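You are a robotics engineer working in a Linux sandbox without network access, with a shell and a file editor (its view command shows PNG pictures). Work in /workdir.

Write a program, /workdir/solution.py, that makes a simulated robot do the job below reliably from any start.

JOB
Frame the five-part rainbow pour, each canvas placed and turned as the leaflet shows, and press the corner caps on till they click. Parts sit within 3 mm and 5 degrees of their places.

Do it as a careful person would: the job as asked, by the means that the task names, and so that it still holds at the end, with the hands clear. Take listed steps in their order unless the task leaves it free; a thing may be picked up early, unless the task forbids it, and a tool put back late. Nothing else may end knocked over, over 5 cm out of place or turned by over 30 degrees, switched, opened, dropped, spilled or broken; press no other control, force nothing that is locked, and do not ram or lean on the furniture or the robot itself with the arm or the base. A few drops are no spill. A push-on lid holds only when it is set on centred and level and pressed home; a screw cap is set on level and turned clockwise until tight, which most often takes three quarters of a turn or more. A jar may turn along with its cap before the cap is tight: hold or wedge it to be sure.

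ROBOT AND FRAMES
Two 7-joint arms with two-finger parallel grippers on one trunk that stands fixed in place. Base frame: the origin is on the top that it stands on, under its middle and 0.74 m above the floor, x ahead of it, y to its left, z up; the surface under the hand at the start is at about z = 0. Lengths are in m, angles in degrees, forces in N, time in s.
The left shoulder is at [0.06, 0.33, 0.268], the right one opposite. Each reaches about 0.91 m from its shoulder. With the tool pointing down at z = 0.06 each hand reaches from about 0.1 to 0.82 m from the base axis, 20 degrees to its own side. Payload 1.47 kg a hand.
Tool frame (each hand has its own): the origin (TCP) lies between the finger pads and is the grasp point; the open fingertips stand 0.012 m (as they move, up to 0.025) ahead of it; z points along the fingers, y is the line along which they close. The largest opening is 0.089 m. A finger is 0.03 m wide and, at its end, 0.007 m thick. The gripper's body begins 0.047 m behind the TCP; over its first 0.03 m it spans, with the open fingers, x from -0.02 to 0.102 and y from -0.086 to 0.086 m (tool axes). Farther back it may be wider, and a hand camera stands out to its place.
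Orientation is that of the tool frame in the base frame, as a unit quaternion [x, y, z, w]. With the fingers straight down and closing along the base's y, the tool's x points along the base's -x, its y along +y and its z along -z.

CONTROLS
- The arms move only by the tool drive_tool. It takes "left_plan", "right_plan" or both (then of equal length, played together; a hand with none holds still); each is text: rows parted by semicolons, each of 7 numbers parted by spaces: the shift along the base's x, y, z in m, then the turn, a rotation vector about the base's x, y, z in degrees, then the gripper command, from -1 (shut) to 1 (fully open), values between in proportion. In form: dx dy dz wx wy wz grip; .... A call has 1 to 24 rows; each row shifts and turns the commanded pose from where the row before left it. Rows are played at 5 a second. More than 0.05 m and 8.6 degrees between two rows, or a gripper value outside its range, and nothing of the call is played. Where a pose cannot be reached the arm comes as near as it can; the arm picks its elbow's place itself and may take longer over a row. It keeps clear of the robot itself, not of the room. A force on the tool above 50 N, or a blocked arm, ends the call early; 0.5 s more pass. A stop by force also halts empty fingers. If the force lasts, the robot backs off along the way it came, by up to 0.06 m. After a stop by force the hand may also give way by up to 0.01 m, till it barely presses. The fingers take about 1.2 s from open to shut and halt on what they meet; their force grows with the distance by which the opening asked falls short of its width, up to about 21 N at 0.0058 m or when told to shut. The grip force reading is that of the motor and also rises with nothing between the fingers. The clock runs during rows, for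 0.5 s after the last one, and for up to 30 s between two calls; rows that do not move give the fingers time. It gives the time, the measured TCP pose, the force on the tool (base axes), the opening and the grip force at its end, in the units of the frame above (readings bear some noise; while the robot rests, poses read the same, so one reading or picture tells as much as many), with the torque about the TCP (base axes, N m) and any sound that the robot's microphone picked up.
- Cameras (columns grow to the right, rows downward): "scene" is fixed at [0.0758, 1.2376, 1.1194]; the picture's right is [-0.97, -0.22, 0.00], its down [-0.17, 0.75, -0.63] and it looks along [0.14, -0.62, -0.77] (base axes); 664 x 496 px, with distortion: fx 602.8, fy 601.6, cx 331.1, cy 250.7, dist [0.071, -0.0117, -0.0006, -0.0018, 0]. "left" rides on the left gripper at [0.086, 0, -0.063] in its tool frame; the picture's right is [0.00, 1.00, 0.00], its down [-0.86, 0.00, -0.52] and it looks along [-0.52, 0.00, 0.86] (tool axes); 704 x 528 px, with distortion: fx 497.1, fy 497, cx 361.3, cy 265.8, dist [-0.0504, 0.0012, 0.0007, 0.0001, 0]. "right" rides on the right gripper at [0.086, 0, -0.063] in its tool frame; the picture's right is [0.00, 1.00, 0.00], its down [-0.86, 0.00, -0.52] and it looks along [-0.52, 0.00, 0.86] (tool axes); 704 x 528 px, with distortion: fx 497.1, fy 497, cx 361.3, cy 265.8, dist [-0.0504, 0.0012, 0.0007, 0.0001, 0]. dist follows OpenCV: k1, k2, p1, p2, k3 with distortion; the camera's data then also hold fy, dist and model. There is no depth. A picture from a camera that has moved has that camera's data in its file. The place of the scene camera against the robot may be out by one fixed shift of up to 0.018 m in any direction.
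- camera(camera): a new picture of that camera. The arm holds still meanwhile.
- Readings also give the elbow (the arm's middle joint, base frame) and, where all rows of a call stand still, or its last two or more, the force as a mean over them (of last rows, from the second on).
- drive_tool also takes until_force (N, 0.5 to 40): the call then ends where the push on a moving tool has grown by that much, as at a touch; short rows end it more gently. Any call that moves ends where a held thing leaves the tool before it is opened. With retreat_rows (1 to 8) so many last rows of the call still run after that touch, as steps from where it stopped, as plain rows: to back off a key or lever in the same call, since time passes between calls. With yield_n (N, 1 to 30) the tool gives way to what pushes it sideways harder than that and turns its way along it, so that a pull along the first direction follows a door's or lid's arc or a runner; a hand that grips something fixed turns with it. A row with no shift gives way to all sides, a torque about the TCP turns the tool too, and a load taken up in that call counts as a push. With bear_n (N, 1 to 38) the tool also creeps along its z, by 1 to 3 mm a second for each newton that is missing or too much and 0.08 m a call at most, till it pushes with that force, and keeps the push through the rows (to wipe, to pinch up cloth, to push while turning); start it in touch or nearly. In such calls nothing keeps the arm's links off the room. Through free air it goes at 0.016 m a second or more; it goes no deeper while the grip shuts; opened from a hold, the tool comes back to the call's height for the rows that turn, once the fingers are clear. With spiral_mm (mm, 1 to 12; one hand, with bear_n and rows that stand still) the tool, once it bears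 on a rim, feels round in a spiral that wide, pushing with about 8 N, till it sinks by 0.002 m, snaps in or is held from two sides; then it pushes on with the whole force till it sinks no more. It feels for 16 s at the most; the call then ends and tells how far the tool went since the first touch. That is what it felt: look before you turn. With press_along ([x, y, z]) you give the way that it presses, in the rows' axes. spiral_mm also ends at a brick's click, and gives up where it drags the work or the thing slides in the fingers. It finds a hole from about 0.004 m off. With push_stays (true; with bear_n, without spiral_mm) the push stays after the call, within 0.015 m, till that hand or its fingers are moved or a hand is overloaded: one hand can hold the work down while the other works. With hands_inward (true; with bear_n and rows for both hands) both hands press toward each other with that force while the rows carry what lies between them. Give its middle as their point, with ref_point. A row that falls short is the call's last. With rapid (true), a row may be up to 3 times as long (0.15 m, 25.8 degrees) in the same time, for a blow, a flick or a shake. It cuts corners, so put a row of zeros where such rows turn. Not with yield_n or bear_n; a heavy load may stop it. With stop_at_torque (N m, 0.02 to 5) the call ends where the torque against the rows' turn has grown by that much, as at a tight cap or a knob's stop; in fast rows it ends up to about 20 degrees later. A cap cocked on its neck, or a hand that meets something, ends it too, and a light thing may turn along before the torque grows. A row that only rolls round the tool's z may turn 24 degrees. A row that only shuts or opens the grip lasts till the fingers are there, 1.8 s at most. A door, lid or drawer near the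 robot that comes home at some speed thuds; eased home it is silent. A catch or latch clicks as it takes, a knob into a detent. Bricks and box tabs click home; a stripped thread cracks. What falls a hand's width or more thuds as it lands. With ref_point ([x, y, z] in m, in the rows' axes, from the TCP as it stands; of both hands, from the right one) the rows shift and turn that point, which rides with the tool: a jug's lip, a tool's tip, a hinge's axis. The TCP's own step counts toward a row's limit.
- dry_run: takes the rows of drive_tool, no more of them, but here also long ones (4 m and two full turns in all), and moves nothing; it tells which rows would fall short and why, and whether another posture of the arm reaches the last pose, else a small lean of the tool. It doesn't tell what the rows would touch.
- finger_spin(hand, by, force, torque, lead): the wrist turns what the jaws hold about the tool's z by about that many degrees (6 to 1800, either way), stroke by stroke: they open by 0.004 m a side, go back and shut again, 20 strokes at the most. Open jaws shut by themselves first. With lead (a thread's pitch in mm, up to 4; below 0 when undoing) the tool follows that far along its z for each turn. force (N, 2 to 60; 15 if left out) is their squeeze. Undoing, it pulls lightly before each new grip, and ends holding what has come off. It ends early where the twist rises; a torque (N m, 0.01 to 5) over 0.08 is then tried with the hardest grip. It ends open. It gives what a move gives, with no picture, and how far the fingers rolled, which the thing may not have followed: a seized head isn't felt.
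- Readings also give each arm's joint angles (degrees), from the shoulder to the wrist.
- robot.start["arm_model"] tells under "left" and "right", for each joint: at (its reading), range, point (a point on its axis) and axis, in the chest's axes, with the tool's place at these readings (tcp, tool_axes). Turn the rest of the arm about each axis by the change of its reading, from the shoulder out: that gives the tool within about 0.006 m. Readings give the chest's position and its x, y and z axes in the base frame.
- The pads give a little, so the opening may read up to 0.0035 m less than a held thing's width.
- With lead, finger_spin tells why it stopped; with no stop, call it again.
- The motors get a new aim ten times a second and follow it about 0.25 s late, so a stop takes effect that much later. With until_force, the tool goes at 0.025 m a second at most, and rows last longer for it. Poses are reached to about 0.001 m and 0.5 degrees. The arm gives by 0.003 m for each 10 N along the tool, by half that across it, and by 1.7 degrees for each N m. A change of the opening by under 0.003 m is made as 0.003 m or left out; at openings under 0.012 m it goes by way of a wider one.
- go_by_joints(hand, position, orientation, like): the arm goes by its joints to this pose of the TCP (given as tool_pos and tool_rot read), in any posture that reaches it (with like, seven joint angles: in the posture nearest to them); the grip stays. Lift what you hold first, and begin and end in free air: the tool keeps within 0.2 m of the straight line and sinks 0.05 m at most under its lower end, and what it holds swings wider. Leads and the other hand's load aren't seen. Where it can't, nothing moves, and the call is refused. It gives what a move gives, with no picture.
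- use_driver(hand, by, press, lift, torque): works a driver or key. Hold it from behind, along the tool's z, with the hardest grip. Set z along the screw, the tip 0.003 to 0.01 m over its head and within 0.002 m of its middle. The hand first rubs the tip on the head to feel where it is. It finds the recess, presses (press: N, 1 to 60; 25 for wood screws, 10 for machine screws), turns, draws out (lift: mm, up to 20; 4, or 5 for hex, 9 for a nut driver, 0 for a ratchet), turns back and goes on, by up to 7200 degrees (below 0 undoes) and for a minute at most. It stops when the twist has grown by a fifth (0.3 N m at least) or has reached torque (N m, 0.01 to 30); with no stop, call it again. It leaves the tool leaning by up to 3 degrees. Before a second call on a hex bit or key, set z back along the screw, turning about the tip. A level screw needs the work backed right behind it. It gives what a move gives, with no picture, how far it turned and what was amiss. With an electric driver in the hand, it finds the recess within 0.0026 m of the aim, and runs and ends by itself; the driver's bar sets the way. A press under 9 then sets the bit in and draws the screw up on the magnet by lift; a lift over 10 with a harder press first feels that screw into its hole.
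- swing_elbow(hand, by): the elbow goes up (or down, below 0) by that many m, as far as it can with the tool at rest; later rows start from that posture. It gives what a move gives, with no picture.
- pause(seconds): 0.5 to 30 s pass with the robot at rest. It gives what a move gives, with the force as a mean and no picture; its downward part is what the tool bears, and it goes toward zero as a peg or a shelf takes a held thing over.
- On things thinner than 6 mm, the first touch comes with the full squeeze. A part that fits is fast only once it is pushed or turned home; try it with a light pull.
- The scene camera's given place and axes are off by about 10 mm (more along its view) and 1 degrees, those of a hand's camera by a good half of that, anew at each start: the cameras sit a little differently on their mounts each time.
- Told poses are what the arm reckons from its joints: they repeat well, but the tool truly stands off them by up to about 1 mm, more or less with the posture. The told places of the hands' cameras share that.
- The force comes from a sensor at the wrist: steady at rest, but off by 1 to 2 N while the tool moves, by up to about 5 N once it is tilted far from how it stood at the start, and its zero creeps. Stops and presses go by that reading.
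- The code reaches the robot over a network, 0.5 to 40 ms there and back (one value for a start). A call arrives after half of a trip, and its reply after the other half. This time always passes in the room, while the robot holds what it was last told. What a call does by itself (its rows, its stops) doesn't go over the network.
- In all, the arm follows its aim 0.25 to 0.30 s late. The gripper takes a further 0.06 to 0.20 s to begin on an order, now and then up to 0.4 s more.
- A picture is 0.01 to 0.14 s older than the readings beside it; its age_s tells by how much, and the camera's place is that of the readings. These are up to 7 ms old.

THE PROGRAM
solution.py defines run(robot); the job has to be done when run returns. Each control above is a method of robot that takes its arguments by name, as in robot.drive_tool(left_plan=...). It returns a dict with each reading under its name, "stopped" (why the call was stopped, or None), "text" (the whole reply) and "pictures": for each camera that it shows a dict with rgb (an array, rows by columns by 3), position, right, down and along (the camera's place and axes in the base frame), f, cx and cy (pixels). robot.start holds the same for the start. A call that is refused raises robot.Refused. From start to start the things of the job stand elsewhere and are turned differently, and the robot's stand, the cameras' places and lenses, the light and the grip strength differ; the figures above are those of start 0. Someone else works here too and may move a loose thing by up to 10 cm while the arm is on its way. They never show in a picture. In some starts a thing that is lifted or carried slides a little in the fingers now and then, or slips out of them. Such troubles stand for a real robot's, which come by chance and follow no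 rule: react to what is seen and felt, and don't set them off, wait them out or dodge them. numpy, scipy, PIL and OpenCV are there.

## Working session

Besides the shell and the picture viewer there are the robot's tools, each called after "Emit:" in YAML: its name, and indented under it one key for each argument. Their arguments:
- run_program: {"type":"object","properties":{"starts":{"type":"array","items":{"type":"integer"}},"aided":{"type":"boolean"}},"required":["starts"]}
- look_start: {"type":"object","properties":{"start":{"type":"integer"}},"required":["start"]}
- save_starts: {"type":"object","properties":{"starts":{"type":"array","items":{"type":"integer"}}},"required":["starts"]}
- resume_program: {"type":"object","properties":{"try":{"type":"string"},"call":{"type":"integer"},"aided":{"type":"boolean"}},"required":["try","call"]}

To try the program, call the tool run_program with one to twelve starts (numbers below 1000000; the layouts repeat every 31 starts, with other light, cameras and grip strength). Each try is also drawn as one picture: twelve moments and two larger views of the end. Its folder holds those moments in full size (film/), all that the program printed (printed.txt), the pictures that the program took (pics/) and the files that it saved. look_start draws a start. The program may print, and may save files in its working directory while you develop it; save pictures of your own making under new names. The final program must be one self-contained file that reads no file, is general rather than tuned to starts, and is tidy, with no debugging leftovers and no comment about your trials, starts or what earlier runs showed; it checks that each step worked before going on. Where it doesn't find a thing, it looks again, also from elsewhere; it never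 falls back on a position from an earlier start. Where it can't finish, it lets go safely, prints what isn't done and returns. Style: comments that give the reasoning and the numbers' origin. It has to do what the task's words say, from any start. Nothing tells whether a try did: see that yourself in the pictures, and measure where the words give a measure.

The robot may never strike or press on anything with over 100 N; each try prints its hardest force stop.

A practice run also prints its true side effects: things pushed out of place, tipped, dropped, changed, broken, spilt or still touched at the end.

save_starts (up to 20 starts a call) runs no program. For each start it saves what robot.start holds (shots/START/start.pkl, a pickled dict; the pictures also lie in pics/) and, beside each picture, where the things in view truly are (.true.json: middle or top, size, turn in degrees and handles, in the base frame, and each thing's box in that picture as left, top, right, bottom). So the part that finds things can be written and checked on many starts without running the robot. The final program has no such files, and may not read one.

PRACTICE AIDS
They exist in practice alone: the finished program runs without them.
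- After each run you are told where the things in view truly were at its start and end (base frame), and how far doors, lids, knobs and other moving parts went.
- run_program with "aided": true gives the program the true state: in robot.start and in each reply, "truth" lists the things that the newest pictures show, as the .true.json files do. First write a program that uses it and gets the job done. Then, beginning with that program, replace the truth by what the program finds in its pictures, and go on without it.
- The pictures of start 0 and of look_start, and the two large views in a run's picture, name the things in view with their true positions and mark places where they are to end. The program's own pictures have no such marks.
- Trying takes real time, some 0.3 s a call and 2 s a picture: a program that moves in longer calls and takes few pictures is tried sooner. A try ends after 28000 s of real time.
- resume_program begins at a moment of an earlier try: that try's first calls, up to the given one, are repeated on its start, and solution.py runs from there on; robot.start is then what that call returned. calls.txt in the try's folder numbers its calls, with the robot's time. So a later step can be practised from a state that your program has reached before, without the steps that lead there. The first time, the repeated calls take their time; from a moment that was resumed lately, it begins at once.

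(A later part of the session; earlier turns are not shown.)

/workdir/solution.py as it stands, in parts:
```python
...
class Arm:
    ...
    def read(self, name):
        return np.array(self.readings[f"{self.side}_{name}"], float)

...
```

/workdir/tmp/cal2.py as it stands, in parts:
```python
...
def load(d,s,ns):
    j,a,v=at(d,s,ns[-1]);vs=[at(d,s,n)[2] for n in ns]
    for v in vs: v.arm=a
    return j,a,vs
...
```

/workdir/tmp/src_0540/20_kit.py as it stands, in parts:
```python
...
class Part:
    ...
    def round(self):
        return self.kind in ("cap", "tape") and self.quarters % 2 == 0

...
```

```bash
cd /workdir && cat src/50_arm.py
```

```text
# ---------------------------------------------------------------- moving an arm

# Postures of rest: folded up on the arm's outer side; and turned on round to the back, which
# takes its shoulder out of the way as well.
ASIDE, AWAY = (85, -44, 0, 163, 0, 61, 0), (154, -22, 0, 158, 0, 50, 90)
HANDY = 0.4  # the distance from its shoulder at which a hand works most freely


class Setback(Exception):
    """A step did not go as planned. The job looks at how things stand and tries anew."""


class Arm:
    """One arm with its gripper and camera."""

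    def __init__(self, robot, side, room, readings):
        self.robot, self.side, self.room, self.readings = robot, side, room, readings
        self.chain = Chain(side)
        self.other = None
        self.mount, self.calibrated = MOUNT, False
        self.aim, self.opening = self.pose, self.width  # as last commanded
        self.part, self.hold = None, None  # what it holds, and its pose in the tool's frame
        self.clicks = 0  # heard during this arm's moves
        self.refused = []  # postures that the robot would not take

    def read(self, name):
        return np.array(self.readings[f"{self.side}_{name}"], float)

    @property
    def pose(self):
        return pose(self.read("tool_pos"), Rotation.from_quat(self.read("tool_rot")).as_matrix())

    @property
    def posture(self):
        return self.read("joint angles") * DEG * self.chain.signs

    @property
    def width(self):
        return float(np.clip(self.read("grip_width"), 0, OPEN))

    @property
    def holds(self):
        """Whether the fingers press on something; open in the air, they read 0.2 N at most."""
        return self.width > 0.005 and self.read("grip_force") > 0.5

    def distance(self, points):
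        """Of points from the shoulder, on the level."""
        return norm((points - self.chain.shoulder)[..., :2])

    def balls(self):
        return self.chain.balls(self.posture, self.width)

    def planner(self, opening=None, shape=None, hold=None, other_rests=None):
        """A planner for things as they are, or as they will be with another opening and load,
        or with the other arm in a posture of rest."""
        if shape is None and self.part:
            shape, hold = self.part.shape, self.hold
        load = () if shape is None else carry(hold, shape.rim(0.025, 0))
        other = (self.other.balls() if other_rests is None
                 else self.other.chain.balls(self.other.rest(other_rests), OPEN))
        return Planner(self.chain, self.room, other, self.width if opening is None else opening,
                       load, self.refused)

    def rest(self, where):
        return DEG * np.array([where[0] * self.chain.outward, *where[1:]])

    def call(self, control, **arguments):
        reply = getattr(self.robot, control)(**arguments)
        self.readings.update(reply)
        self.clicks += any(word in str(reply.get("heard")) for word in ("snap", "click"))
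        if reply["stopped"]:
            self.aim = self.pose
        return reply["stopped"] or ""

    def reach(self, goal, move):
        """Make a move and check where it ended. Tells whether a touch that was asked for ended it."""
        for _ in range(6):
            stop = move()
            if "left the tool" not in stop or not self.holds:  # a light hold can read as lost
                break
        if "as much as was asked" in stop:
            return True
        shift, turn = between(self.pose, goal)
        give = 1.2 * MM * norm(self.read("force"))  # stretched out, the arm yields 1 mm a newton
        if not stop and (norm(shift) > 4 * MM + give or norm(turn) > 4 * DEG):
            self.aim, stop = self.pose, "it fell short of its aim"
            self.refused.append(self.posture)
        if stop:
            raise Setback(f"{self.side} arm: {stop}")
        self.aim = goal
        return False

    def travel(self, posture, tool=None, shunned=None):
        """Go to a posture on a free path. The other arm makes way first if it is in that path."""
        other = self.other
        for rest in (None,) if other.part else (ASIDE, AWAY):
            planner = self.planner(other_rests=rest)
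            if rest == ASIDE and any(planner.passes_other([q, q]) for q in (self.posture, posture)):
                continue
            path = planner.path(self.posture, posture)
            if path:
                break
        resting = rest is None or np.abs(other.posture - other.rest(rest)).max() < 8 * DEG
        if path and not resting and self.planner().passes_other(path):
            other.follow(other.planner().path(other.posture, other.rest(rest)) or [])
            path = self.planner().path(self.posture, posture)
        try:
            if path is None:
                raise Setback(f"the {self.side} arm has no free path")
            self.follow(self.planner().skirt(path, shunned) if shunned else path, tool)
        except Setback as setback:
            if "left the tool" not in str(setback):
                self.refused.append(posture)
            raise

    def follow(self, path, tool=None):
        for a, b in zip(path, path[1:]):
            self.leg(a, b, tool if b is path[-1] else None)

    def leg(self, a, b, tool=None):
        """Run the joints straight from a to b.

        The move is halved till the tool bulges by under 45 mm, which go_by_joints takes as it is;
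        with a load, also till it is short and so stays slow. Where that call finds it too tight,
        rows do it bit by bit; they have a guard of their own.
        """
        goal = self.chain.tool(b) if tool is None else tool
        ends = self.chain.links(np.array([a, (a + b) / 2, b]))[-1][0]
        bulge = norm((ends[1] - (ends[0] + ends[2]) / 2) * (0.3, 0.3, 1))
        if bulge < 0.045 and not (self.part and norm(ends[2] - ends[0]) > 0.15):
            try:
                return self.reach(goal, functools.partial(
                    self.call, "go_by_joints", hand=self.side, position=goal[:3, 3].tolist(),
                    orientation=Rotation.from_matrix(goal[:3, :3]).as_quat().tolist(),
                    like=(b * self.chain.signs / DEG).tolist()))
            except self.robot.Refused:
                if np.abs(self.posture - a).max() > 25 * DEG:
                    raise Setback(f"the {self.side} arm has strayed from its path") from None
                if np.abs(b - a).max() < 12 * DEG:
                    return self.drive(goal)
        self.leg(a, (a + b) / 2)
        return self.leg((a + b) / 2, b, tool)

    def play(self, goals=(), step=1, still=0, **options):
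        """Rows of about `step` (a call takes 24) that lead from pose to pose, then still ones."""
        rows = []
        for start, goal in zip([self.aim, *goals], goals):
            shift, turn = between(start, goal)
            count = int(np.clip(np.ceil(max(norm(shift) / step, norm(turn) / (8 * DEG))), 1, 11))
            rows += [np.append(shift, turn / DEG) / count] * count
        grip = np.clip(2 * self.opening / OPEN - 1, -1, 1)
        plan = "; ".join(" ".join(f"{v:.6f}" for v in (*row, grip))
                         for row in rows + [np.zeros(6)] * still)
        return self.call("drive_tool", **{f"{self.side}_plan": plan}, **options)

    def drive(self, *goals, step=0.02, **options):
        return self.reach(goals[-1], lambda: self.play(goals, step, **options))

    def withdraw(self):
        """Straight up past the neighbouring parts, and on to where the hand came down from."""
        self.drive(raised(self.aim, 0.025), over(self.aim))

    def weigh(self, *goals, step=0.004):
        """Move, stand still, and return the steady force and torque."""
        self.drive(*goals, step=step, still=2)
        return np.append(self.read("force"), self.read("wrist_torque"))

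    def line_up(self, goal):
        """Weigh at a pose that is met as closely as the arm can: its aim goes in steps of 1 mm."""
        for _ in range(3):
            load = self.weigh(goal)
            miss = self.pose[:3, 3] - goal[:3, 3]
            if np.abs(miss).max() < 0.6 * MM:
                break
            self.aim = pose(miss - np.clip(miss, -0.3 * MM, 0.3 * MM)) @ goal
        return load

    def feel(self, goal, force):
        """Move straight toward a pose, and tell whether a touch ended the move first."""
        return self.drive(goal, step=0.005, until_force=force)

    def grip(self, opening):
        if abs(opening - self.opening) > 0.1 * MM:
            self.opening = opening
            for _ in range(4):  # a first light touch that comes and goes ends the call early
                if not self.play(still=1):
                    break

    def look(self):
        return View(self.robot.camera(camera=self.side)["pictures"][self.side], self)

    def viewpoint(self, points, distance, headings, tilts=(31, 15, 0, 48, -14)):
        """Cost, posture and pose of the best place to see the points from, or None.

        A heading is the way from the TCP to its camera. The tool is tilted about the line along
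        which it closes; at 31 degrees the camera looks straight down.
        """
        planner, middle, offers = self.planner(OPEN, other_rests=ASIDE), np.mean(points, 0), []
        for heading, tilt, far in itertools.product(headings, tilts, (1, 0.8, 1.25)):
            camera = pose(turn=rot(2, heading + np.pi) @ rot(1, tilt * DEG) @ FINGERS_DOWN) @ MOUNT
            # The aim lies a little above the picture's middle, away from the fingers.
            camera[:3, 3] = middle - far * distance * camera[:3, :3] @ (0, -0.12, 1)
            x, y, z = carry(inv(camera), points).T
            framed = (np.abs(x) < np.where(y > 0.1 * z, 0.26, 0.64) * z) & (np.abs(y) < 0.48 * z)
            rays = np.linspace(points, camera[:3, 3], 24)[1:]
            blocked = (self.room.gaps(rays, unknown=False).min(0) < 0.004) | (
                norm(rays[..., None, :] - planner.other) < RADII + 0.015).any((0, 2)) | (
                norm(rays - self.chain.shoulder) < 0.08).any(0)
            missed = np.mean(~framed | blocked)
            if missed < 0.7:
                offers.append((10 * missed + 2 * (missed > 0) + (abs(tilt - 28) / 35) ** 2
                               + 2 * abs(far - 1), camera @ inv(MOUNT)))
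        best = None
        for cost, tool in sorted(offers, key=first):
            if best and cost > best[0]:
                break
            posture = planner.posture(tool, CARRY_HEIGHT + 0.01, ROOMY + 0.01)
            if posture is not None and strain(posture) < 2:  # no picture is worth a flipped wrist
                cost += 0.6 * strain(posture) + 0.15 * np.abs(posture - self.posture).max()
                if best is None or cost < best[0]:
                    best = cost, posture, tool
        return best
```

```bash
cd /workdir && cat src/60_table.py
```

```text
# ---------------------------------------------------------------- knowing the table

HEADINGS = np.arange(0, 360, 30) * DEG
ALONE = np.eye(4)
UNLIKE = {"sway": 0.15, "blur": 0.4 * MM}  # by which pictures from unlike postures disagree
CLOSE = spread(0.7, 0.7, 0.7)  # by which one picture may differ from the mean of several
# The share of its outline that has to lie on edges. A rail that is 10 mm off still shows 0.6.
SURE = {"canvas": 0.55, "long rail": 0.72, "short rail": 0.72, "cap": 0.5}


class Table:
    """Where everything lies, found and kept up to date with the two hands' cameras."""

    def __init__(self, arms, room):
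        self.arms, self.room = arms, room
        self.board, self.tape = Part("board"), Part("tape")
        self.parts = [Part("canvas", colour) for colour in COLOURS] + [
            Part(kind) for kind in ["long rail"] * 2 + ["short rail"] * 2 + ["cap"] * 4]
        self.seated = {}  # each part that sits on the board, and its pose in the board's frame
        self.views = []  # of the latest search
        self.top = np.vstack([BASES, (0, 0)])  # places that are known to be on the table

    def known(self, but=()):
        but = [*but, *(self.seated if self.board.pose is None else ())]
        return [p for p in [self.board, self.tape] + self.parts
                if p.pose is not None and p not in but]

    def frame(self):
        """The board and what sits on it, as one rigid group."""
        return [(self.board.shape, ALONE)] + [(p.shape, on) for p, on in self.seated.items()]

    def put(self, part, place):
        part.pose = place
        corners = carry(place, part.shape.rim(1, 0))[:, :2]
        self.top = cv2.convexHull(np.vstack([self.top, corners]).astype(np.float32))[:, 0]
        if part is not self.tape:
            self.room.widen(corners)
        if part is self.board:
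            for seated, on in self.seated.items():
                seated.pose = place @ on

    def lose(self, part):
        if part.pose is not None:
            part.last_seen, part.pose = part.pose, None

    def hiders(self, views, but):
        return [(p.shape, p.pose) for p in self.known(but)] + [
            (view.arm.part.shape, view.tool @ view.arm.hold) for view in views if view.arm.part]

    def measure(self, part, views, leeway, start=None, **options):
        """Fit a part's outline; for the board, also that of all that sits on it, with its play."""
        whole = part is self.board
        if whole and self.seated:
            options["blur"] = 0.4 * MM
        hiders = self.hiders(views, [part, *(self.seated if whole else ())])
        return fit(views, self.frame() if whole else [(part.shape, ALONE)],
                   part.pose if start is None else start, leeway, hiders, **options)

    def refit(self, part, view):
        """Measure a lying part anew, and tell whether it is still about where it was."""
        lifted = part.pose[2, 3] != 0
        measure = functools.partial(self.measure, part, [view],
                                    part.leeway(2.5, 1.5 if lifted else 0.5, lifted))
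        result = measure(part.pose)
        if result.share < SURE[part.kind] + 0.1:  # seen only from afar, it may be 10 mm off
            wide = max((measure(measure(pose(shift) @ part.pose).pose)
                        for shift in grid(span(0.006, 3), span(0.006, 3), 0)),
                       key=lambda other: other.share - 5 * norm((other.pose - part.pose)[:3, 3]))
            trace("wide", part.name, result.share, wide.share, (wide.pose - part.pose)[:3, 3] / MM)
            result = wide if wide.share > SURE[part.kind] + 0.12 else result
        if result.share < SURE[part.kind]:
            return False
        self.put(part, result.pose if lifted else level(result.pose))
        return True

    def look_at(self, points, distance, arms=None, headings=HEADINGS, **options):
        """A picture of some points, by the arm that gets there best; None if neither does."""
        offers = [(arm.viewpoint(points, distance, headings, **options), arm)
                  for arm in arms or self.arms if not arm.part]
        offers = [(offer[0] + norm(np.mean(points, 0) - arm.chain.shoulder), arm, *offer[1:])
                  for offer, arm in offers if offer]
        for _, arm, posture, tool in sorted(offers, key=first):
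            try:
                arm.travel(posture, tool)
            except Setback as setback:
                print("A viewpoint is left out:", setback)
                continue
            if arm.planner(OPEN).slack(posture[None], CARRY_HEIGHT)[0] > 0:
                arm.grip(OPEN)  # wide open, the fingers hide least
            return arm.look()
        return None

    def look_round(self, points, distance):
        """Pictures of some points from above and from two unlike sides, as far as the arms get."""
        views = [self.look_at(points, distance)]
        for _ in range(2):
            used = np.array([yaw_of(view.tool) for view in views[1:] if view])
            headings = [h for h in HEADINGS if np.all(np.abs(wrap(used - h)) > 80 * DEG)]
            views.append(self.look_at(points, distance, headings=headings, tilts=(0, 8))
                         or self.look_at(points, distance + 0.08, headings=headings))
        return [view for view in views if view]

    # ---- finding

    def board_pattern(self):
        """The board's pattern, less what the seated parts hide, and with their own colours."""
        groups = []
        for bits, points in pattern(self.board):
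            for part, on in self.seated.items():
                gap = box_gap(carry(inv(on), points), part.shape.centre, part.shape.half)
                points = points[gap > (0.012 if bits == DARK else 0.002)]
            if len(points):
                groups.append((bits, points))
        own = [(pattern(p)[0][0], carry(on, pattern(p)[0][1])) for p, on in self.seated.items()]
        if not own:
            return groups
        anything = functools.reduce(lambda a, b: a | b, [bits for bits, _ in own], DARK)
        return [(anything, pattern(self.board)[0][1])] + groups + own

    def covered(self, view, bits):
        """Mask of the pixels in which the leaflet or a known thing with one of these colours stands."""
        solids = [carry(p.pose, piece) for p in self.known() if colours(p) & bits
                  for piece in p.shape.pieces[int(p is self.board and not bits & DARK):]]
        if self.room.leaflet is not None:
            solids.append(carry(self.room.leaflet, LEAFLET_CORNERS * (1, 0.85, 1)))
        return view.cover(solids, 3) & view.shown

    def novel(self, view, part):
        """The picture's classes for finding a part that may lie on or against known things."""
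        bit = pattern(part)[0][0]
        return (view.classes | HIDDEN * self.covered(view, DARK)  # on the board, black doesn't show
                | np.where(self.covered(view, bit), PLAIN, NEW * (view.classes & bit > 0)))

    def take_in(self, view, wanted):
        """Find the wanted parts in a picture. Returns places of their colours that are left over."""
        leftover = []
        for name in dict.fromkeys(part.name for part in wanted):
            alike = [part for part in wanted if part.name == name and part.pose is None]
            while alike:
                part = alike.pop()
                if part.strayed:
                    leftover += [(part, np.median(points, 0)) for points, _ in patches(
                        view, self.novel(view, part), NEW, LEAST_AREA[part.kind] / 3)]
                    break
                classes = np.where(self.covered(view, ANY), PLAIN, view.classes)
                groups = self.board_pattern() if part is self.board else pattern(part)
                places, others = spot(view, classes, part, groups)
                if part.last_seen is not None:  # the board: it may only have been nudged
                    places.append(part.last_seen)
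                if not any(self.accept(part, view, place) for place in places):
                    if part is not self.tape:
                        leftover += [(part, p) for p in others + [p[:3, 3] for p in places]]
                    break
        return leftover

    def accept(self, part, view, place):
        """Take a find if the picture shows nearly all of it and its outline lies on edges."""
        if view.sees(carry(place, part.shape.rim(0.01, 0.01))).mean() < 0.8:
            return False
        result = self.measure(part, [view], part.leeway(4, 1 if view.arm.calibrated else 6), place)
        if result.share < 0.7 or self.reach(result.pose[:3, 3]) > 0.9:  # false finds show about 0.5
            return False
        self.put(part, level(result.pose))
        return True

    def examine(self, part, near):
        """Find how a strayed part lies near a place: it may have tipped, or lie on something."""
        size = part.shape.half.max() + 0.02
        views = self.look_round(near + grid(span(0.8 * size, 3), span(0.8 * size, 3), 0),
                                0.13 + 1.5 * size)
        pictures = [(view, self.novel(view, part)) for view in views]
        found = [points for view, classes in pictures
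                 for points, _ in patches(view, classes, NEW, LEAST_AREA[part.kind] / 6)
                 if norm(points - near).min() < size + 0.02]
        if not found:
            return
        part.tip(0)
        groups = [(NEW, pattern(part)[0][1])] + pattern(part)
        place, share = match(pictures, groups, guesses_in(np.vstack(found)), lifted=True)
        trace("match", part.name, place[:3, 3] / MM, tilt_of(place) / DEG, share)
        if share[0] < 0.25:
            return
        if self.over_board(carry(place, part.shape.rim(1, 0))).all():
            place[2, 3] = max(place[2, 3], BOARD_TOP)
        share, quarters, place = self.attitude(part, views, place)
        trace("examined", share, quarters, place[:3, 3] / MM, yaw_of(place) / DEG, tilt_of(place) / DEG)
        part.tip(quarters)
        foot = carry(place, part.shape.rim(1, 0))[:, 2]
        if foot.max() < 4 * MM:  # it lies on the table itself
            place = level(self.measure(part, views, part.leeway(2, 1), level(place), **UNLIKE).pose)
        if share > 0.55 and foot.min() > -5 * MM:
            self.put(part, place)
            for other in self.known([part, self.board, self.tape, *self.seated]):  # it may have hit them
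                if box_gap(carry(inv(place) @ other.pose, other.shape.skin), 0, part.shape.half).min() < 0.04:
                    self.refit(other, views[0])

    def attitude(self, part, views, rough):
        """Share, quarter turns and pose of the best fit in all views, from a rough pose."""
        def tried(quarters, start):
            part.tip(quarters)
            for mm in (4, 2):
                start = self.measure(part, views, part.leeway(mm, mm, True), start, **UNLIKE).pose
            shares = [self.measure(part, [view], CLOSE, start, sway=0.15).share for view in views]
            return np.mean([s for s in shares if s > 0] or 0), quarters, start

        fits = [tried(quarters, rough @ flat(0, 0, heading * DEG))
                for quarters, heading in ATTITUDES[part.kind]]
        share, quarters, place = max(fits, key=first)
        if part.kind == "cap" and quarters % 2 == 0:  # its outline is much the same either way up
            bore = [fit([view], [(BORE, ALONE)], fits[1][2], CLOSE).share for view in views]
            share, quarters, place = fits[int(np.median(bore) > 0.62)]  # glints show 0.4 at most
        part.tip(quarters)
        for jolt in np.random.default_rng(0).normal(size=(16, 6)) * 2 * part.leeway(2, 3, True):
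            if share < 0.75:  # it may lie more aslant than its colours told
                share, _, place = max((share, quarters, place), tried(quarters, place @ nudge(jolt)),
                                      key=first)
        return share, quarters, place

    def search(self, wanted, around=(0.38, 0.1), reuse=False):
        """Look over the table, outward from a place, till the leaflet and these parts are found.

        Patches of a wanted colour are looked at first. A second round looks from closer by and
        from other sides.
        """
        def missing():
            return self.room.leaflet is None or any(p.pose is None for p in wanted)

        earlier, self.views = self.views if reuse else [], []
        for distance, headings in ((0.52, HEADINGS), (0.36, HEADINGS + 15 * DEG)):
            unseen, leads, followed = grid(np.arange(-0.3, 0.85, 0.04), span(1.08, 55), 0.01), [], [UP]
            unseen = unseen[self.in_range(unseen, around)]
            while missing():
                unseen = unseen[self.room.gaps(unseen, unknown=False) > 0.01]
                leads = [(part, p) for part, p in leads if self.in_range(p, around)
                         and self.may_lie(part, p) and norm(np.array(followed) - p).min() > 0.05]
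                if earlier:
                    view = earlier.pop(0)
                elif leads:
                    part, place = leads.pop(np.argmin([norm(p[:2] - around) for _, p in leads]))
                    followed.append(place)
                    if part.strayed:
                        self.examine(part, place)
                        continue
                    size = min(part.shape.half.max(), 0.1) + 0.01
                    view = self.look_at(place + grid(span(size, 3), span(size, 3), 0),
                                        distance * (0.6 + 4 * size), headings=headings)
                elif len(unseen):
                    worth = np.exp(-norm(unseen[:, :2] - around) / 0.15)
                    close = norm(unseen[:, None] - unseen) < 0.28 * distance
                    chosen = close[np.argmax(close @ worth)]
                    view = self.look_at(unseen[chosen], distance, headings=headings)
                    unseen = unseen[~chosen]
                else:
                    break
                if view:
                    self.views.append(view)
                    if self.room.leaflet is None:
                        self.room.set_leaflet(spot_leaflet(view))
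                    leads += self.take_in(view, [self.tape] + wanted)
                    inner = cv2.erode(view.shown.astype(np.uint8), np.ones((41, 41), np.uint8))
                    steep = unit(view.camera[:3, 3] - unseen)[:, 2] > 0.6
                    unseen = unseen[~(steep & (view.lookup(inner, view.pixels(unseen)) > 0))]
        self.views += earlier
        return not missing()

    def in_range(self, points, around):
        """Whether places are within reach, and ahead of the mast or close to where a search began."""
        return (self.reach(points) < 0.81) & ((points[..., 0] > -0.08)
                                              | (norm(points[..., :2] - around) < 0.3))

    def may_lie(self, part, point):
        """Whether a missing part may be at a place; only a strayed one may touch others."""
        return (part.pose is None and self.room.gaps(point, unknown=False) > 0
                and (part.strayed or self.gaps(point[None])[0] > 0.005))

    def reach(self, points):
        return np.minimum(*(arm.distance(points) for arm in self.arms))

    def gaps(self, points, but=()):
        """Distance of points from the known parts, on the level."""
        gaps = [box_gap(carry(inv(p.pose), points)[:, :2], p.shape.centre[:2], p.shape.half[:2])
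                for p in self.known(but)]
        return np.min(gaps + [np.ones(len(points))], 0)

    def has_room(self, part, place):
        """Whether a part can be laid at a place, with 30 mm round it for the fingers."""
        rim, board = carry(place, part.shape.rim(0.015, 0.01)), self.board
        if board.pose is None:  # it was pushed or moved: most likely by little, at most by 0.1 m
            if box_gap(carry(inv(board.last_seen), rim), 0, board.shape.half).min() < 0.11:
                return False
        return (self.gaps(rim, [part]).min() > 0.03 and self.room.gaps(rim).min() > 0.04
                and self.on_top(rim))

    def over_board(self, points):
        board = self.board
        place = board.last_seen if board.pose is None else board.pose
        return box_gap(carry(inv(place), points)[:, :2], 0, board.shape.half[:2]) < 0.005

    def in_frame(self, part):
        """Whether a cap or a canvas lies on the board, and down among the blocks."""
        return ("rail" not in part.kind and part.pose[2, 3] < BLOCK_TOP - MM
                and self.over_board(carry(part.pose, part.shape.rim(1, 0))).all())

    def on_top(self, points):
        return all(cv2.pointPolygonTest(self.top, (float(x), float(y)), True) > -0.02
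                   for x, y, _ in points)

    def slides_freely(self, shift):
        """Whether the board keeps a finger's room from other parts along a shift, and 8 mm from
        the robot and the leaflet, or as much as it has now."""
        rim = carry(self.board.pose, self.board.shape.rim(0.01, 0.005))
        rims = np.linspace(rim, rim + shift, 2 + int(norm(shift) / 0.01))
        gaps = np.array([(self.gaps(rim, [self.board, *self.seated]).min(), self.room.gaps(rim).min())
                         for rim in rims])
        return np.all(gaps >= np.minimum(gaps[0], (0.016, 0.008))) and self.on_top(rims[-1])

    def ways_out(self, part):
        """Shifts that free a hemmed-in part and run it into nothing, the most freeing first."""
        points = np.vstack([carry(p.pose, p.shape.skin) for p in self.known([part])])
        points, offers = points[points[:, 2] > part.pose[2, 3] + 5 * MM], []
        for length, way in itertools.product((0.035, 0.018), rot(2, HEADINGS + yaw_of(part.pose))[..., 0]):
            places = [pose(far * way) @ part.pose for far in np.linspace(0, length, 8)]
            rims = [carry(place, part.shape.rim(0.015, 0.01)) for place in places]
            gaps = np.array([np.append(box_gap(carry(inv(place), points)[:, :2], 0, part.shape.half[:2]),
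                                       self.room.gaps(rim) / 3) for place, rim in zip(places, rims)])
            crowding = np.exp(-gaps / 0.008).sum(1)
            if gaps.min() > min(gaps[0].min(), 0) - 2 * MM and self.on_top(rims[-1]):
                offers.append((crowding[-1] / crowding[0], length * way))
        return [shift for left, shift in sorted(offers, key=first) if left < 0.9]

    def calibrate(self, arm):
        """Find how the camera sits on the hand, by seeing the board from several sides.

        The mount may be off by 15 mm and a degree, and the pins leave 0.5 mm of play. Its turn
        about the line of sight hardly shows here; that is read off the parts in the fingers.
        """
        blocks = carry(self.board.pose, grid(np.arange(-2, 3) * PITCH, 0, BLOCK_TOP))
        middle = blocks[np.argmin(np.abs(arm.distance(blocks) - 0.36) + 0.3 * norm(blocks - blocks[2]))]
        away = np.arctan2(*(middle - arm.chain.shoulder)[1::-1])
        views = [self.look_at(middle + grid(span(0.02, 2), span(0.02, 2), 0), distance, [arm],
                              away + DEG * (turn + span(30, 5)), tilts=tilts)
                 for distance, turn, tilts in ((0.36, -100, (15, 0, 31)), (0.18, -110, (0, 15)),
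                                               (0.2, 0, (0, 15, 31)), (0.18, 110, (0, 15)),
                                               (0.32, 90, (15, 0, 31)))]
        views = [view for view in views if view]
        if len(views) < 3:
            raise Setback(f"the {arm.side} camera cannot see the board from enough sides")
        for scale in (1, 1, 0.5):
            result = self.measure(self.board, views, scale * spread(5, 5, yaw=1),
                                  mount_leeway=scale * spread(4, 4, 8, 0.5, 0.5), sway=0.1)
            arm.mount = arm.mount @ result.mount
            self.put(self.board, result.pose)
        if result.share < 0.7:
            arm.mount = MOUNT
            self.lose(self.board)
            raise Setback(f"the {arm.side} camera's pictures of the board do not agree")
        arm.calibrated = True
        self.views += views
```

```bash
cd /workdir && python3 - <<'E'
import json,glob
for s in range(31):
    d={}
    for f in glob.glob(f'shots/{s}/pics/*.true.json')+glob.glob(f'shots/{s}/*.true.json'):
        j=json.load(open(f)); L=j if isinstance(j,list) else j.get('things') or list(j.values())[0]
        for t in L: d[t['name'],tuple(t['centre'])]=t
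    g=lambda n:[round(next(v for k,v in t.items() if 'turn' in k or 'yaw' in k)) for (m,_),t in d.items() if n in m]
    print(s,'board',g('backboard'),'leaflet',g('leaflet'),'long',g('long frame'))
print(t)
E
```

```text
0 board [-92] leaflet [] long [-91, -90]
1 board [-93] leaflet [-86] long [-88, -91]
2 board [-93] leaflet [-89] long [-90, -90]
3 board [-106] leaflet [-90] long [-87, -90]
4 board [-91] leaflet [-89] long [-96, -85]
5 board [-95] leaflet [-77] long [-90, -88]
6 board [-90] leaflet [-89] long [101, -93]
7 board [-135] leaflet [-134] long [-140, 43]
8 board [-90] leaflet [-90] long [89, -90]
9 board [-88] leaflet [-110] long [-90, -93]
10 board [-73] leaflet [-91] long [-87, -86]
11 board [-85] leaflet [-93] long [-89, -86]
12 board [-90] leaflet [-94] long [90, 93]
13 board [-89] leaflet [-89] long [-90, -89]
14 board [-93] leaflet [-86] long [-90, 89]
15 board [-94] leaflet [-96] long [-81, -89]
16 board [-98] leaflet [-86] long [-90, -87]
17 board [-44] leaflet [-46] long [-46, -46]
18 board [-95] leaflet [-99] long [-90, -90]
19 board [-90] leaflet [-87] long [-91, -96]
20 board [-91] leaflet [-78] long [-86, -93]
21 board [-90] leaflet [-85] long [-91, -87]
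22 board [-91] leaflet [-88] long [93, -90]
23 board [-94] leaflet [-93] long [-90, -92]
24 board [-4] leaflet [-88] long [-89, -90]
25 board [-90] leaflet [-92] long [-87, -91]
26 board [-90] leaflet [-81] long [-95, 90]
27 board [-90] leaflet [-96] long [-88, -86]
28 board [-105] leaflet [-88] long [-92, -92]
29 board [116] leaflet [-86] long [91, -97]
30 board [-93] leaflet [-92] long [-92, 94]
{'name': 'masking tape', 'centre': [0.67, -0.31, 0.013], 'size': [0.112, 0.112, 0.025], 'yaw': -70.0, 'tilt': 0, 'foot_top_z': [0.0, 0.025]}
```

Emit:
look_start:
  start: 29

```text
clock: 0.0
left_tool_pos: [0.4632, -0.0049, 0.2645]
left_tool_rot: [0.0, 1.0, 0.0, 0.0]
left_force: [0.0, 0.0, 0.0]
left_wrist_torque: [0.0, 0.0, 0.0]
left_grip_width: 0.0888
left_grip_force: 0.1
left_joint angles: [27.6, 9.5, 13.2, 99.6, -2.3, 71.1, -138.6]
left_elbow: [0.1421, 0.2741, 0.5489]
right_tool_pos: [0.4015, -0.4994, 0.2657]
right_tool_rot: [0.0, 1.0, 0.0, 0.0]
right_force: [0.0, 0.0, 0.0]
right_wrist_torque: [0.0, 0.0, 0.0]
right_grip_width: 0.0888
right_grip_force: 0.1
right_joint angles: [-69.6, -23.7, 37.4, 128.8, 14.9, 71.0, 140.4]
right_elbow: [0.0621, -0.2439, 0.553]
chest position: [-0.0001, -0.0, 0.2681]
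chest axes: [[1.0, 0.0, 0.0], [0.0, 1.0, 0.0], [0.0, 0.0, 1.0]]
pictures: runs/057_start29/pics/000_scene.png, runs/057_start29/pics/000_right.png, runs/057_start29/pics/000_left.png
```

```bash
cd /workdir && python3 - <<'E'
from PIL import Image
ims=[Image.open(f'runs/057_start29/pics/000_{n}.png').convert('RGB') for n in ('scene','left')]
o=Image.new('RGB',(sum(i.width for i in ims),max(i.height for i in ims)));x=0
for i in ims:o.paste(i,(x,0));x+=i.width
o=o.resize((int(o.width*1.3),int(o.height*1.3)),Image.LANCZOS);o.save('tmp/a.png')
E
ls runs/057_start29 runs/057_start29/pics; ls -d runs/*start29 runs/*start60 runs/*start24 runs/*start55 2>/dev/null
```

```text
runs/057_start29:
pics

runs/057_start29/pics:
000_left.json
000_left.png
000_right.json
000_right.png
000_scene.json
000_scene.png
runs/028_start24
runs/029_start24
runs/030_start29
runs/031_start24
runs/032_start24
runs/033_start24
runs/037_start24
runs/037_start29
runs/038_start24
runs/039_start24
runs/051_start60
runs/053_start60
runs/057_start29
```

View /workdir/tmp/a.png

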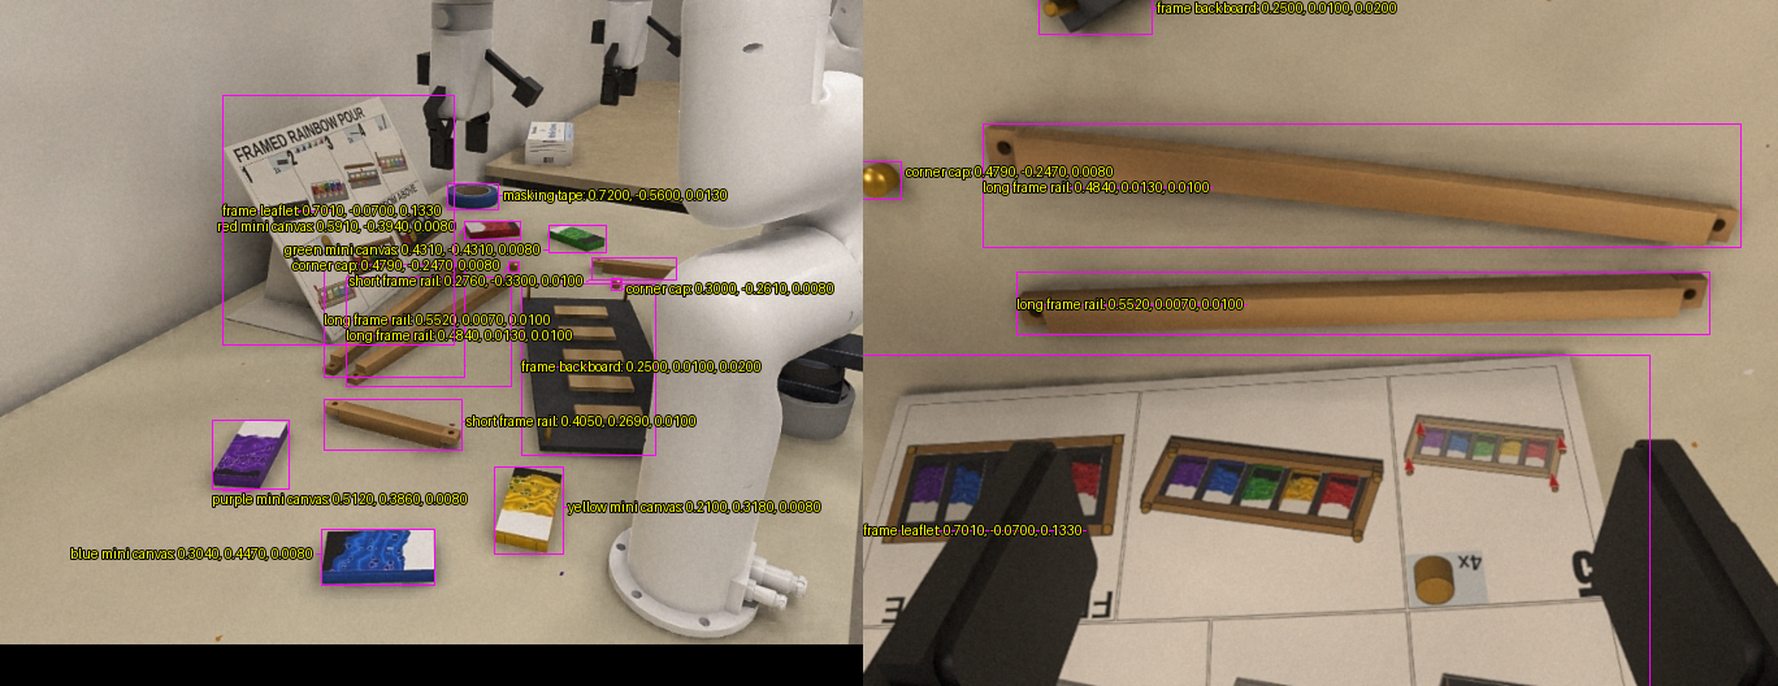

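```bash
cd /workdir && cp -r src tmp/src_0910 && grep -n '.\{101,\}' src/*.py | grep -v 'trace(' | cut -c1-170; python3 - <<'E'
import ast,re,collections
s=open('solution.py').read();t=ast.parse(s)
words=collections.Counter()
for n in ast.walk(t):
    if isinstance(n,ast.Name) and isinstance(n.ctx,ast.Load):words[n.id]+=1
    if isinstance(n,ast.Attribute) and isinstance(n.ctx,ast.Load):words[n.attr]+=1
for n in ast.walk(t):
    if isinstance(n,(ast.FunctionDef,ast.ClassDef)) and not words[n.name] and not n.name.startswith('__'):print('unused def',n.name)
    if isinstance(n,ast.Name) and isinstance(n.ctx,ast.Store) and not words[n.id] and n.id!='_':print('unused name',n.id,n.lineno)
    if isinstance(n,ast.Attribute) and isinstance(n.ctx,ast.Store) and not words[n.attr]:print('unused attr',n.attr,n.lineno)
top={n.name for n in t.body if isinstance(n,(ast.FunctionDef,ast.ClassDef))}
for f in ast.walk(t):
    if isinstance(f,ast.FunctionDef):
        loads={n.id for n in ast.walk(f) if isinstance(n,ast.Name) and isinstance(n.ctx,ast.Load)}
        st={n.id for n in ast.walk(f) if isinstance(n,ast.Name) and isinstance(n.ctx,ast.Store)}|{a.arg for a in f.args.args}
        for x in st-loads-{'_','self'}:print('unused local',f.name,x)
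        for x in st&top:print('shadows',f.name,x)
E
```

```text
src/20_kit.py:18:    (-LEAFLET[1], 0), (LEAFLET[1], 0), (LEAFLET[2] * np.tan(LEAFLET_LEAN) - LEAFLET[1], LEAFLET[2]))])
src/20_kit.py:38:                       (0.014, 0.039, (BLOCK_TOP - BOARD_TOP) / 2), 1.5 * MM) for k in range(-2, 3)],
src/30_body.py:98:            q4 = straight + np.arccos((norm(span) ** 2 - upper ** 2 - fore ** 2) / (2 * upper * fore))
src/30_body.py:162:            return np.minimum(gap, np.maximum(points[..., 2] - LEAFLET[2], near)) if unknown else gap
src/30_body.py:214:            np.sum((balls[:, NEAR_HAND.start] - self.chain.shoulder) * rot(2, q[:, 0])[..., 0], 1) - 0.04,
src/30_body.py:276:                    kept.append(next(k for k in range(len(nodes) - 1, kept[-1], -1) if k == kept[-1] + 1
src/30_body.py:298:        ways = sorted([path] + [[start, *two, goal] for two in itertools.product(*stations)], key=burden)
src/30_body.py:306:        for (out, up), q in itertools.product(((0, .05), (.08, .05), (0, .16), (.16, .16)), hints[:2]):
src/30_body.py:314:            aim = a + draw.random() * (b - a) + draw.normal(size=7) * draw.random() * min(k / 100, 1.5)
src/40_sight.py:50:        nearest = np.clip(rays @ balls.T / norm(rays)[:, None] ** 2, 0, 1)[..., None] * rays[:, None]
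src/40_sight.py:92:        rows, columns = np.nonzero((self.shown if self.shown.mean() > 0.05 else self.framed)[::4, ::4])
src/40_sight.py:108:        """The four clearest edges along each normal: how far off each is, and how clear (0 to 1)."""
src/40_sight.py:195:                                           - pixels) * normals, 1) / 0.01 for d in np.eye(len(x))], 1)
src/40_sight.py:263:            groups.append((PAINTS[colour], np.stack([x, z * np.tan(LEAFLET_LEAN) - LEAFLET[1], z], 1)))
src/50_arm.py:78:        """Make a move and check where it ended. Tells whether a touch that was asked for ended it."""
src/60_table.py:123:        """Mask of the pixels in which the leaflet or a known thing with one of these colours stands."""
src/60_table.py:137:        """Find the wanted parts in a picture. Returns places of their colours that are left over."""
src/60_table.py:195:            for other in self.known([part, self.board, self.tape, *self.seated]):  # it may have hit them
src/60_table.py:196:                if box_gap(carry(inv(place) @ other.pose, other.shape.skin), 0, part.shape.half).min() < 0.04:
src/60_table.py:217:                share, _, place = max((share, quarters, place), tried(quarters, place @ nudge(jolt)),
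src/60_table.py:232:            unseen, leads, followed = grid(np.arange(-0.3, 0.85, 0.04), span(1.08, 55), 0.01), [], [UP]
src/60_table.py:269:        """Whether places are within reach, and ahead of the mast or close to where a search began."""
src/60_table.py:315:        gaps = np.array([(self.gaps(rim, [self.board, *self.seated]).min(), self.room.gaps(rim).min())
src/60_table.py:323:        for length, way in itertools.product((0.035, 0.018), rot(2, HEADINGS + yaw_of(part.pose))[..., 0]):
src/60_table.py:326:            gaps = np.array([np.append(box_gap(carry(inv(place), points)[:, :2], 0, part.shape.half[:2]),
src/60_table.py:327:                                       self.room.gaps(rim) / 3) for place, rim in zip(places, rims)])
src/60_table.py:340:        middle = blocks[np.argmin(np.abs(arm.distance(blocks) - 0.36) + 0.3 * norm(blocks - blocks[2]))]
src/70_handling.py:27:    return [(s * value, cost) for value, cost in costs.items() for s in ((1, -1) if value else (1,))]
src/70_handling.py:40:    leans = {lean: cost * 36 / min(grip.lean, 36) for lean, cost in LEANS.items() if lean <= grip.lean}
src/70_handling.py:207:        """The nearest free place where each (arm, grasps) holds the part with ease and with room."""
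src/70_handling.py:276:                for cost, tool, _ in presses(part) for aside in grid(span(0.003, 3), span(0.003, 3), 0)]
src/80_job.py:9:# How high over its seat the firm grip ends. A canvas only sinks over its block once it has sprung back
src/80_job.py:112:        """Make sure that a part lies in its seat, in case of doubt by more pictures from close by."""
src/80_job.py:155:        corners = box_corners(part.shape.centre, part.shape.half * (UP if part.kind == "cap" else 1))
src/80_job.py:171:        the frame off by as little as will do, holding it by the middle canvas. Tells whether it did."""
src/80_job.py:257:        return sum(bool(seat.part) + seat.filled + seat.done for step in self.steps for seat in step)
src/80_job.py:268:        for caps in (False, True):  # till the yellow canvas is known, a bit of it may pass for a cap
src/80_job.py:278:            if not self.table.seated and abs(wrap(yaw_of(inv(self.room.leaflet) @ board.pose))) > np.pi / 2:
src/80_job.py:344:        moves = [hands.best_move(part, [part.pose], hands.places(part, seat)) for part, seat in pairs]
unused def tilt_of
shadows _turned_outline run
shadows postures span
```

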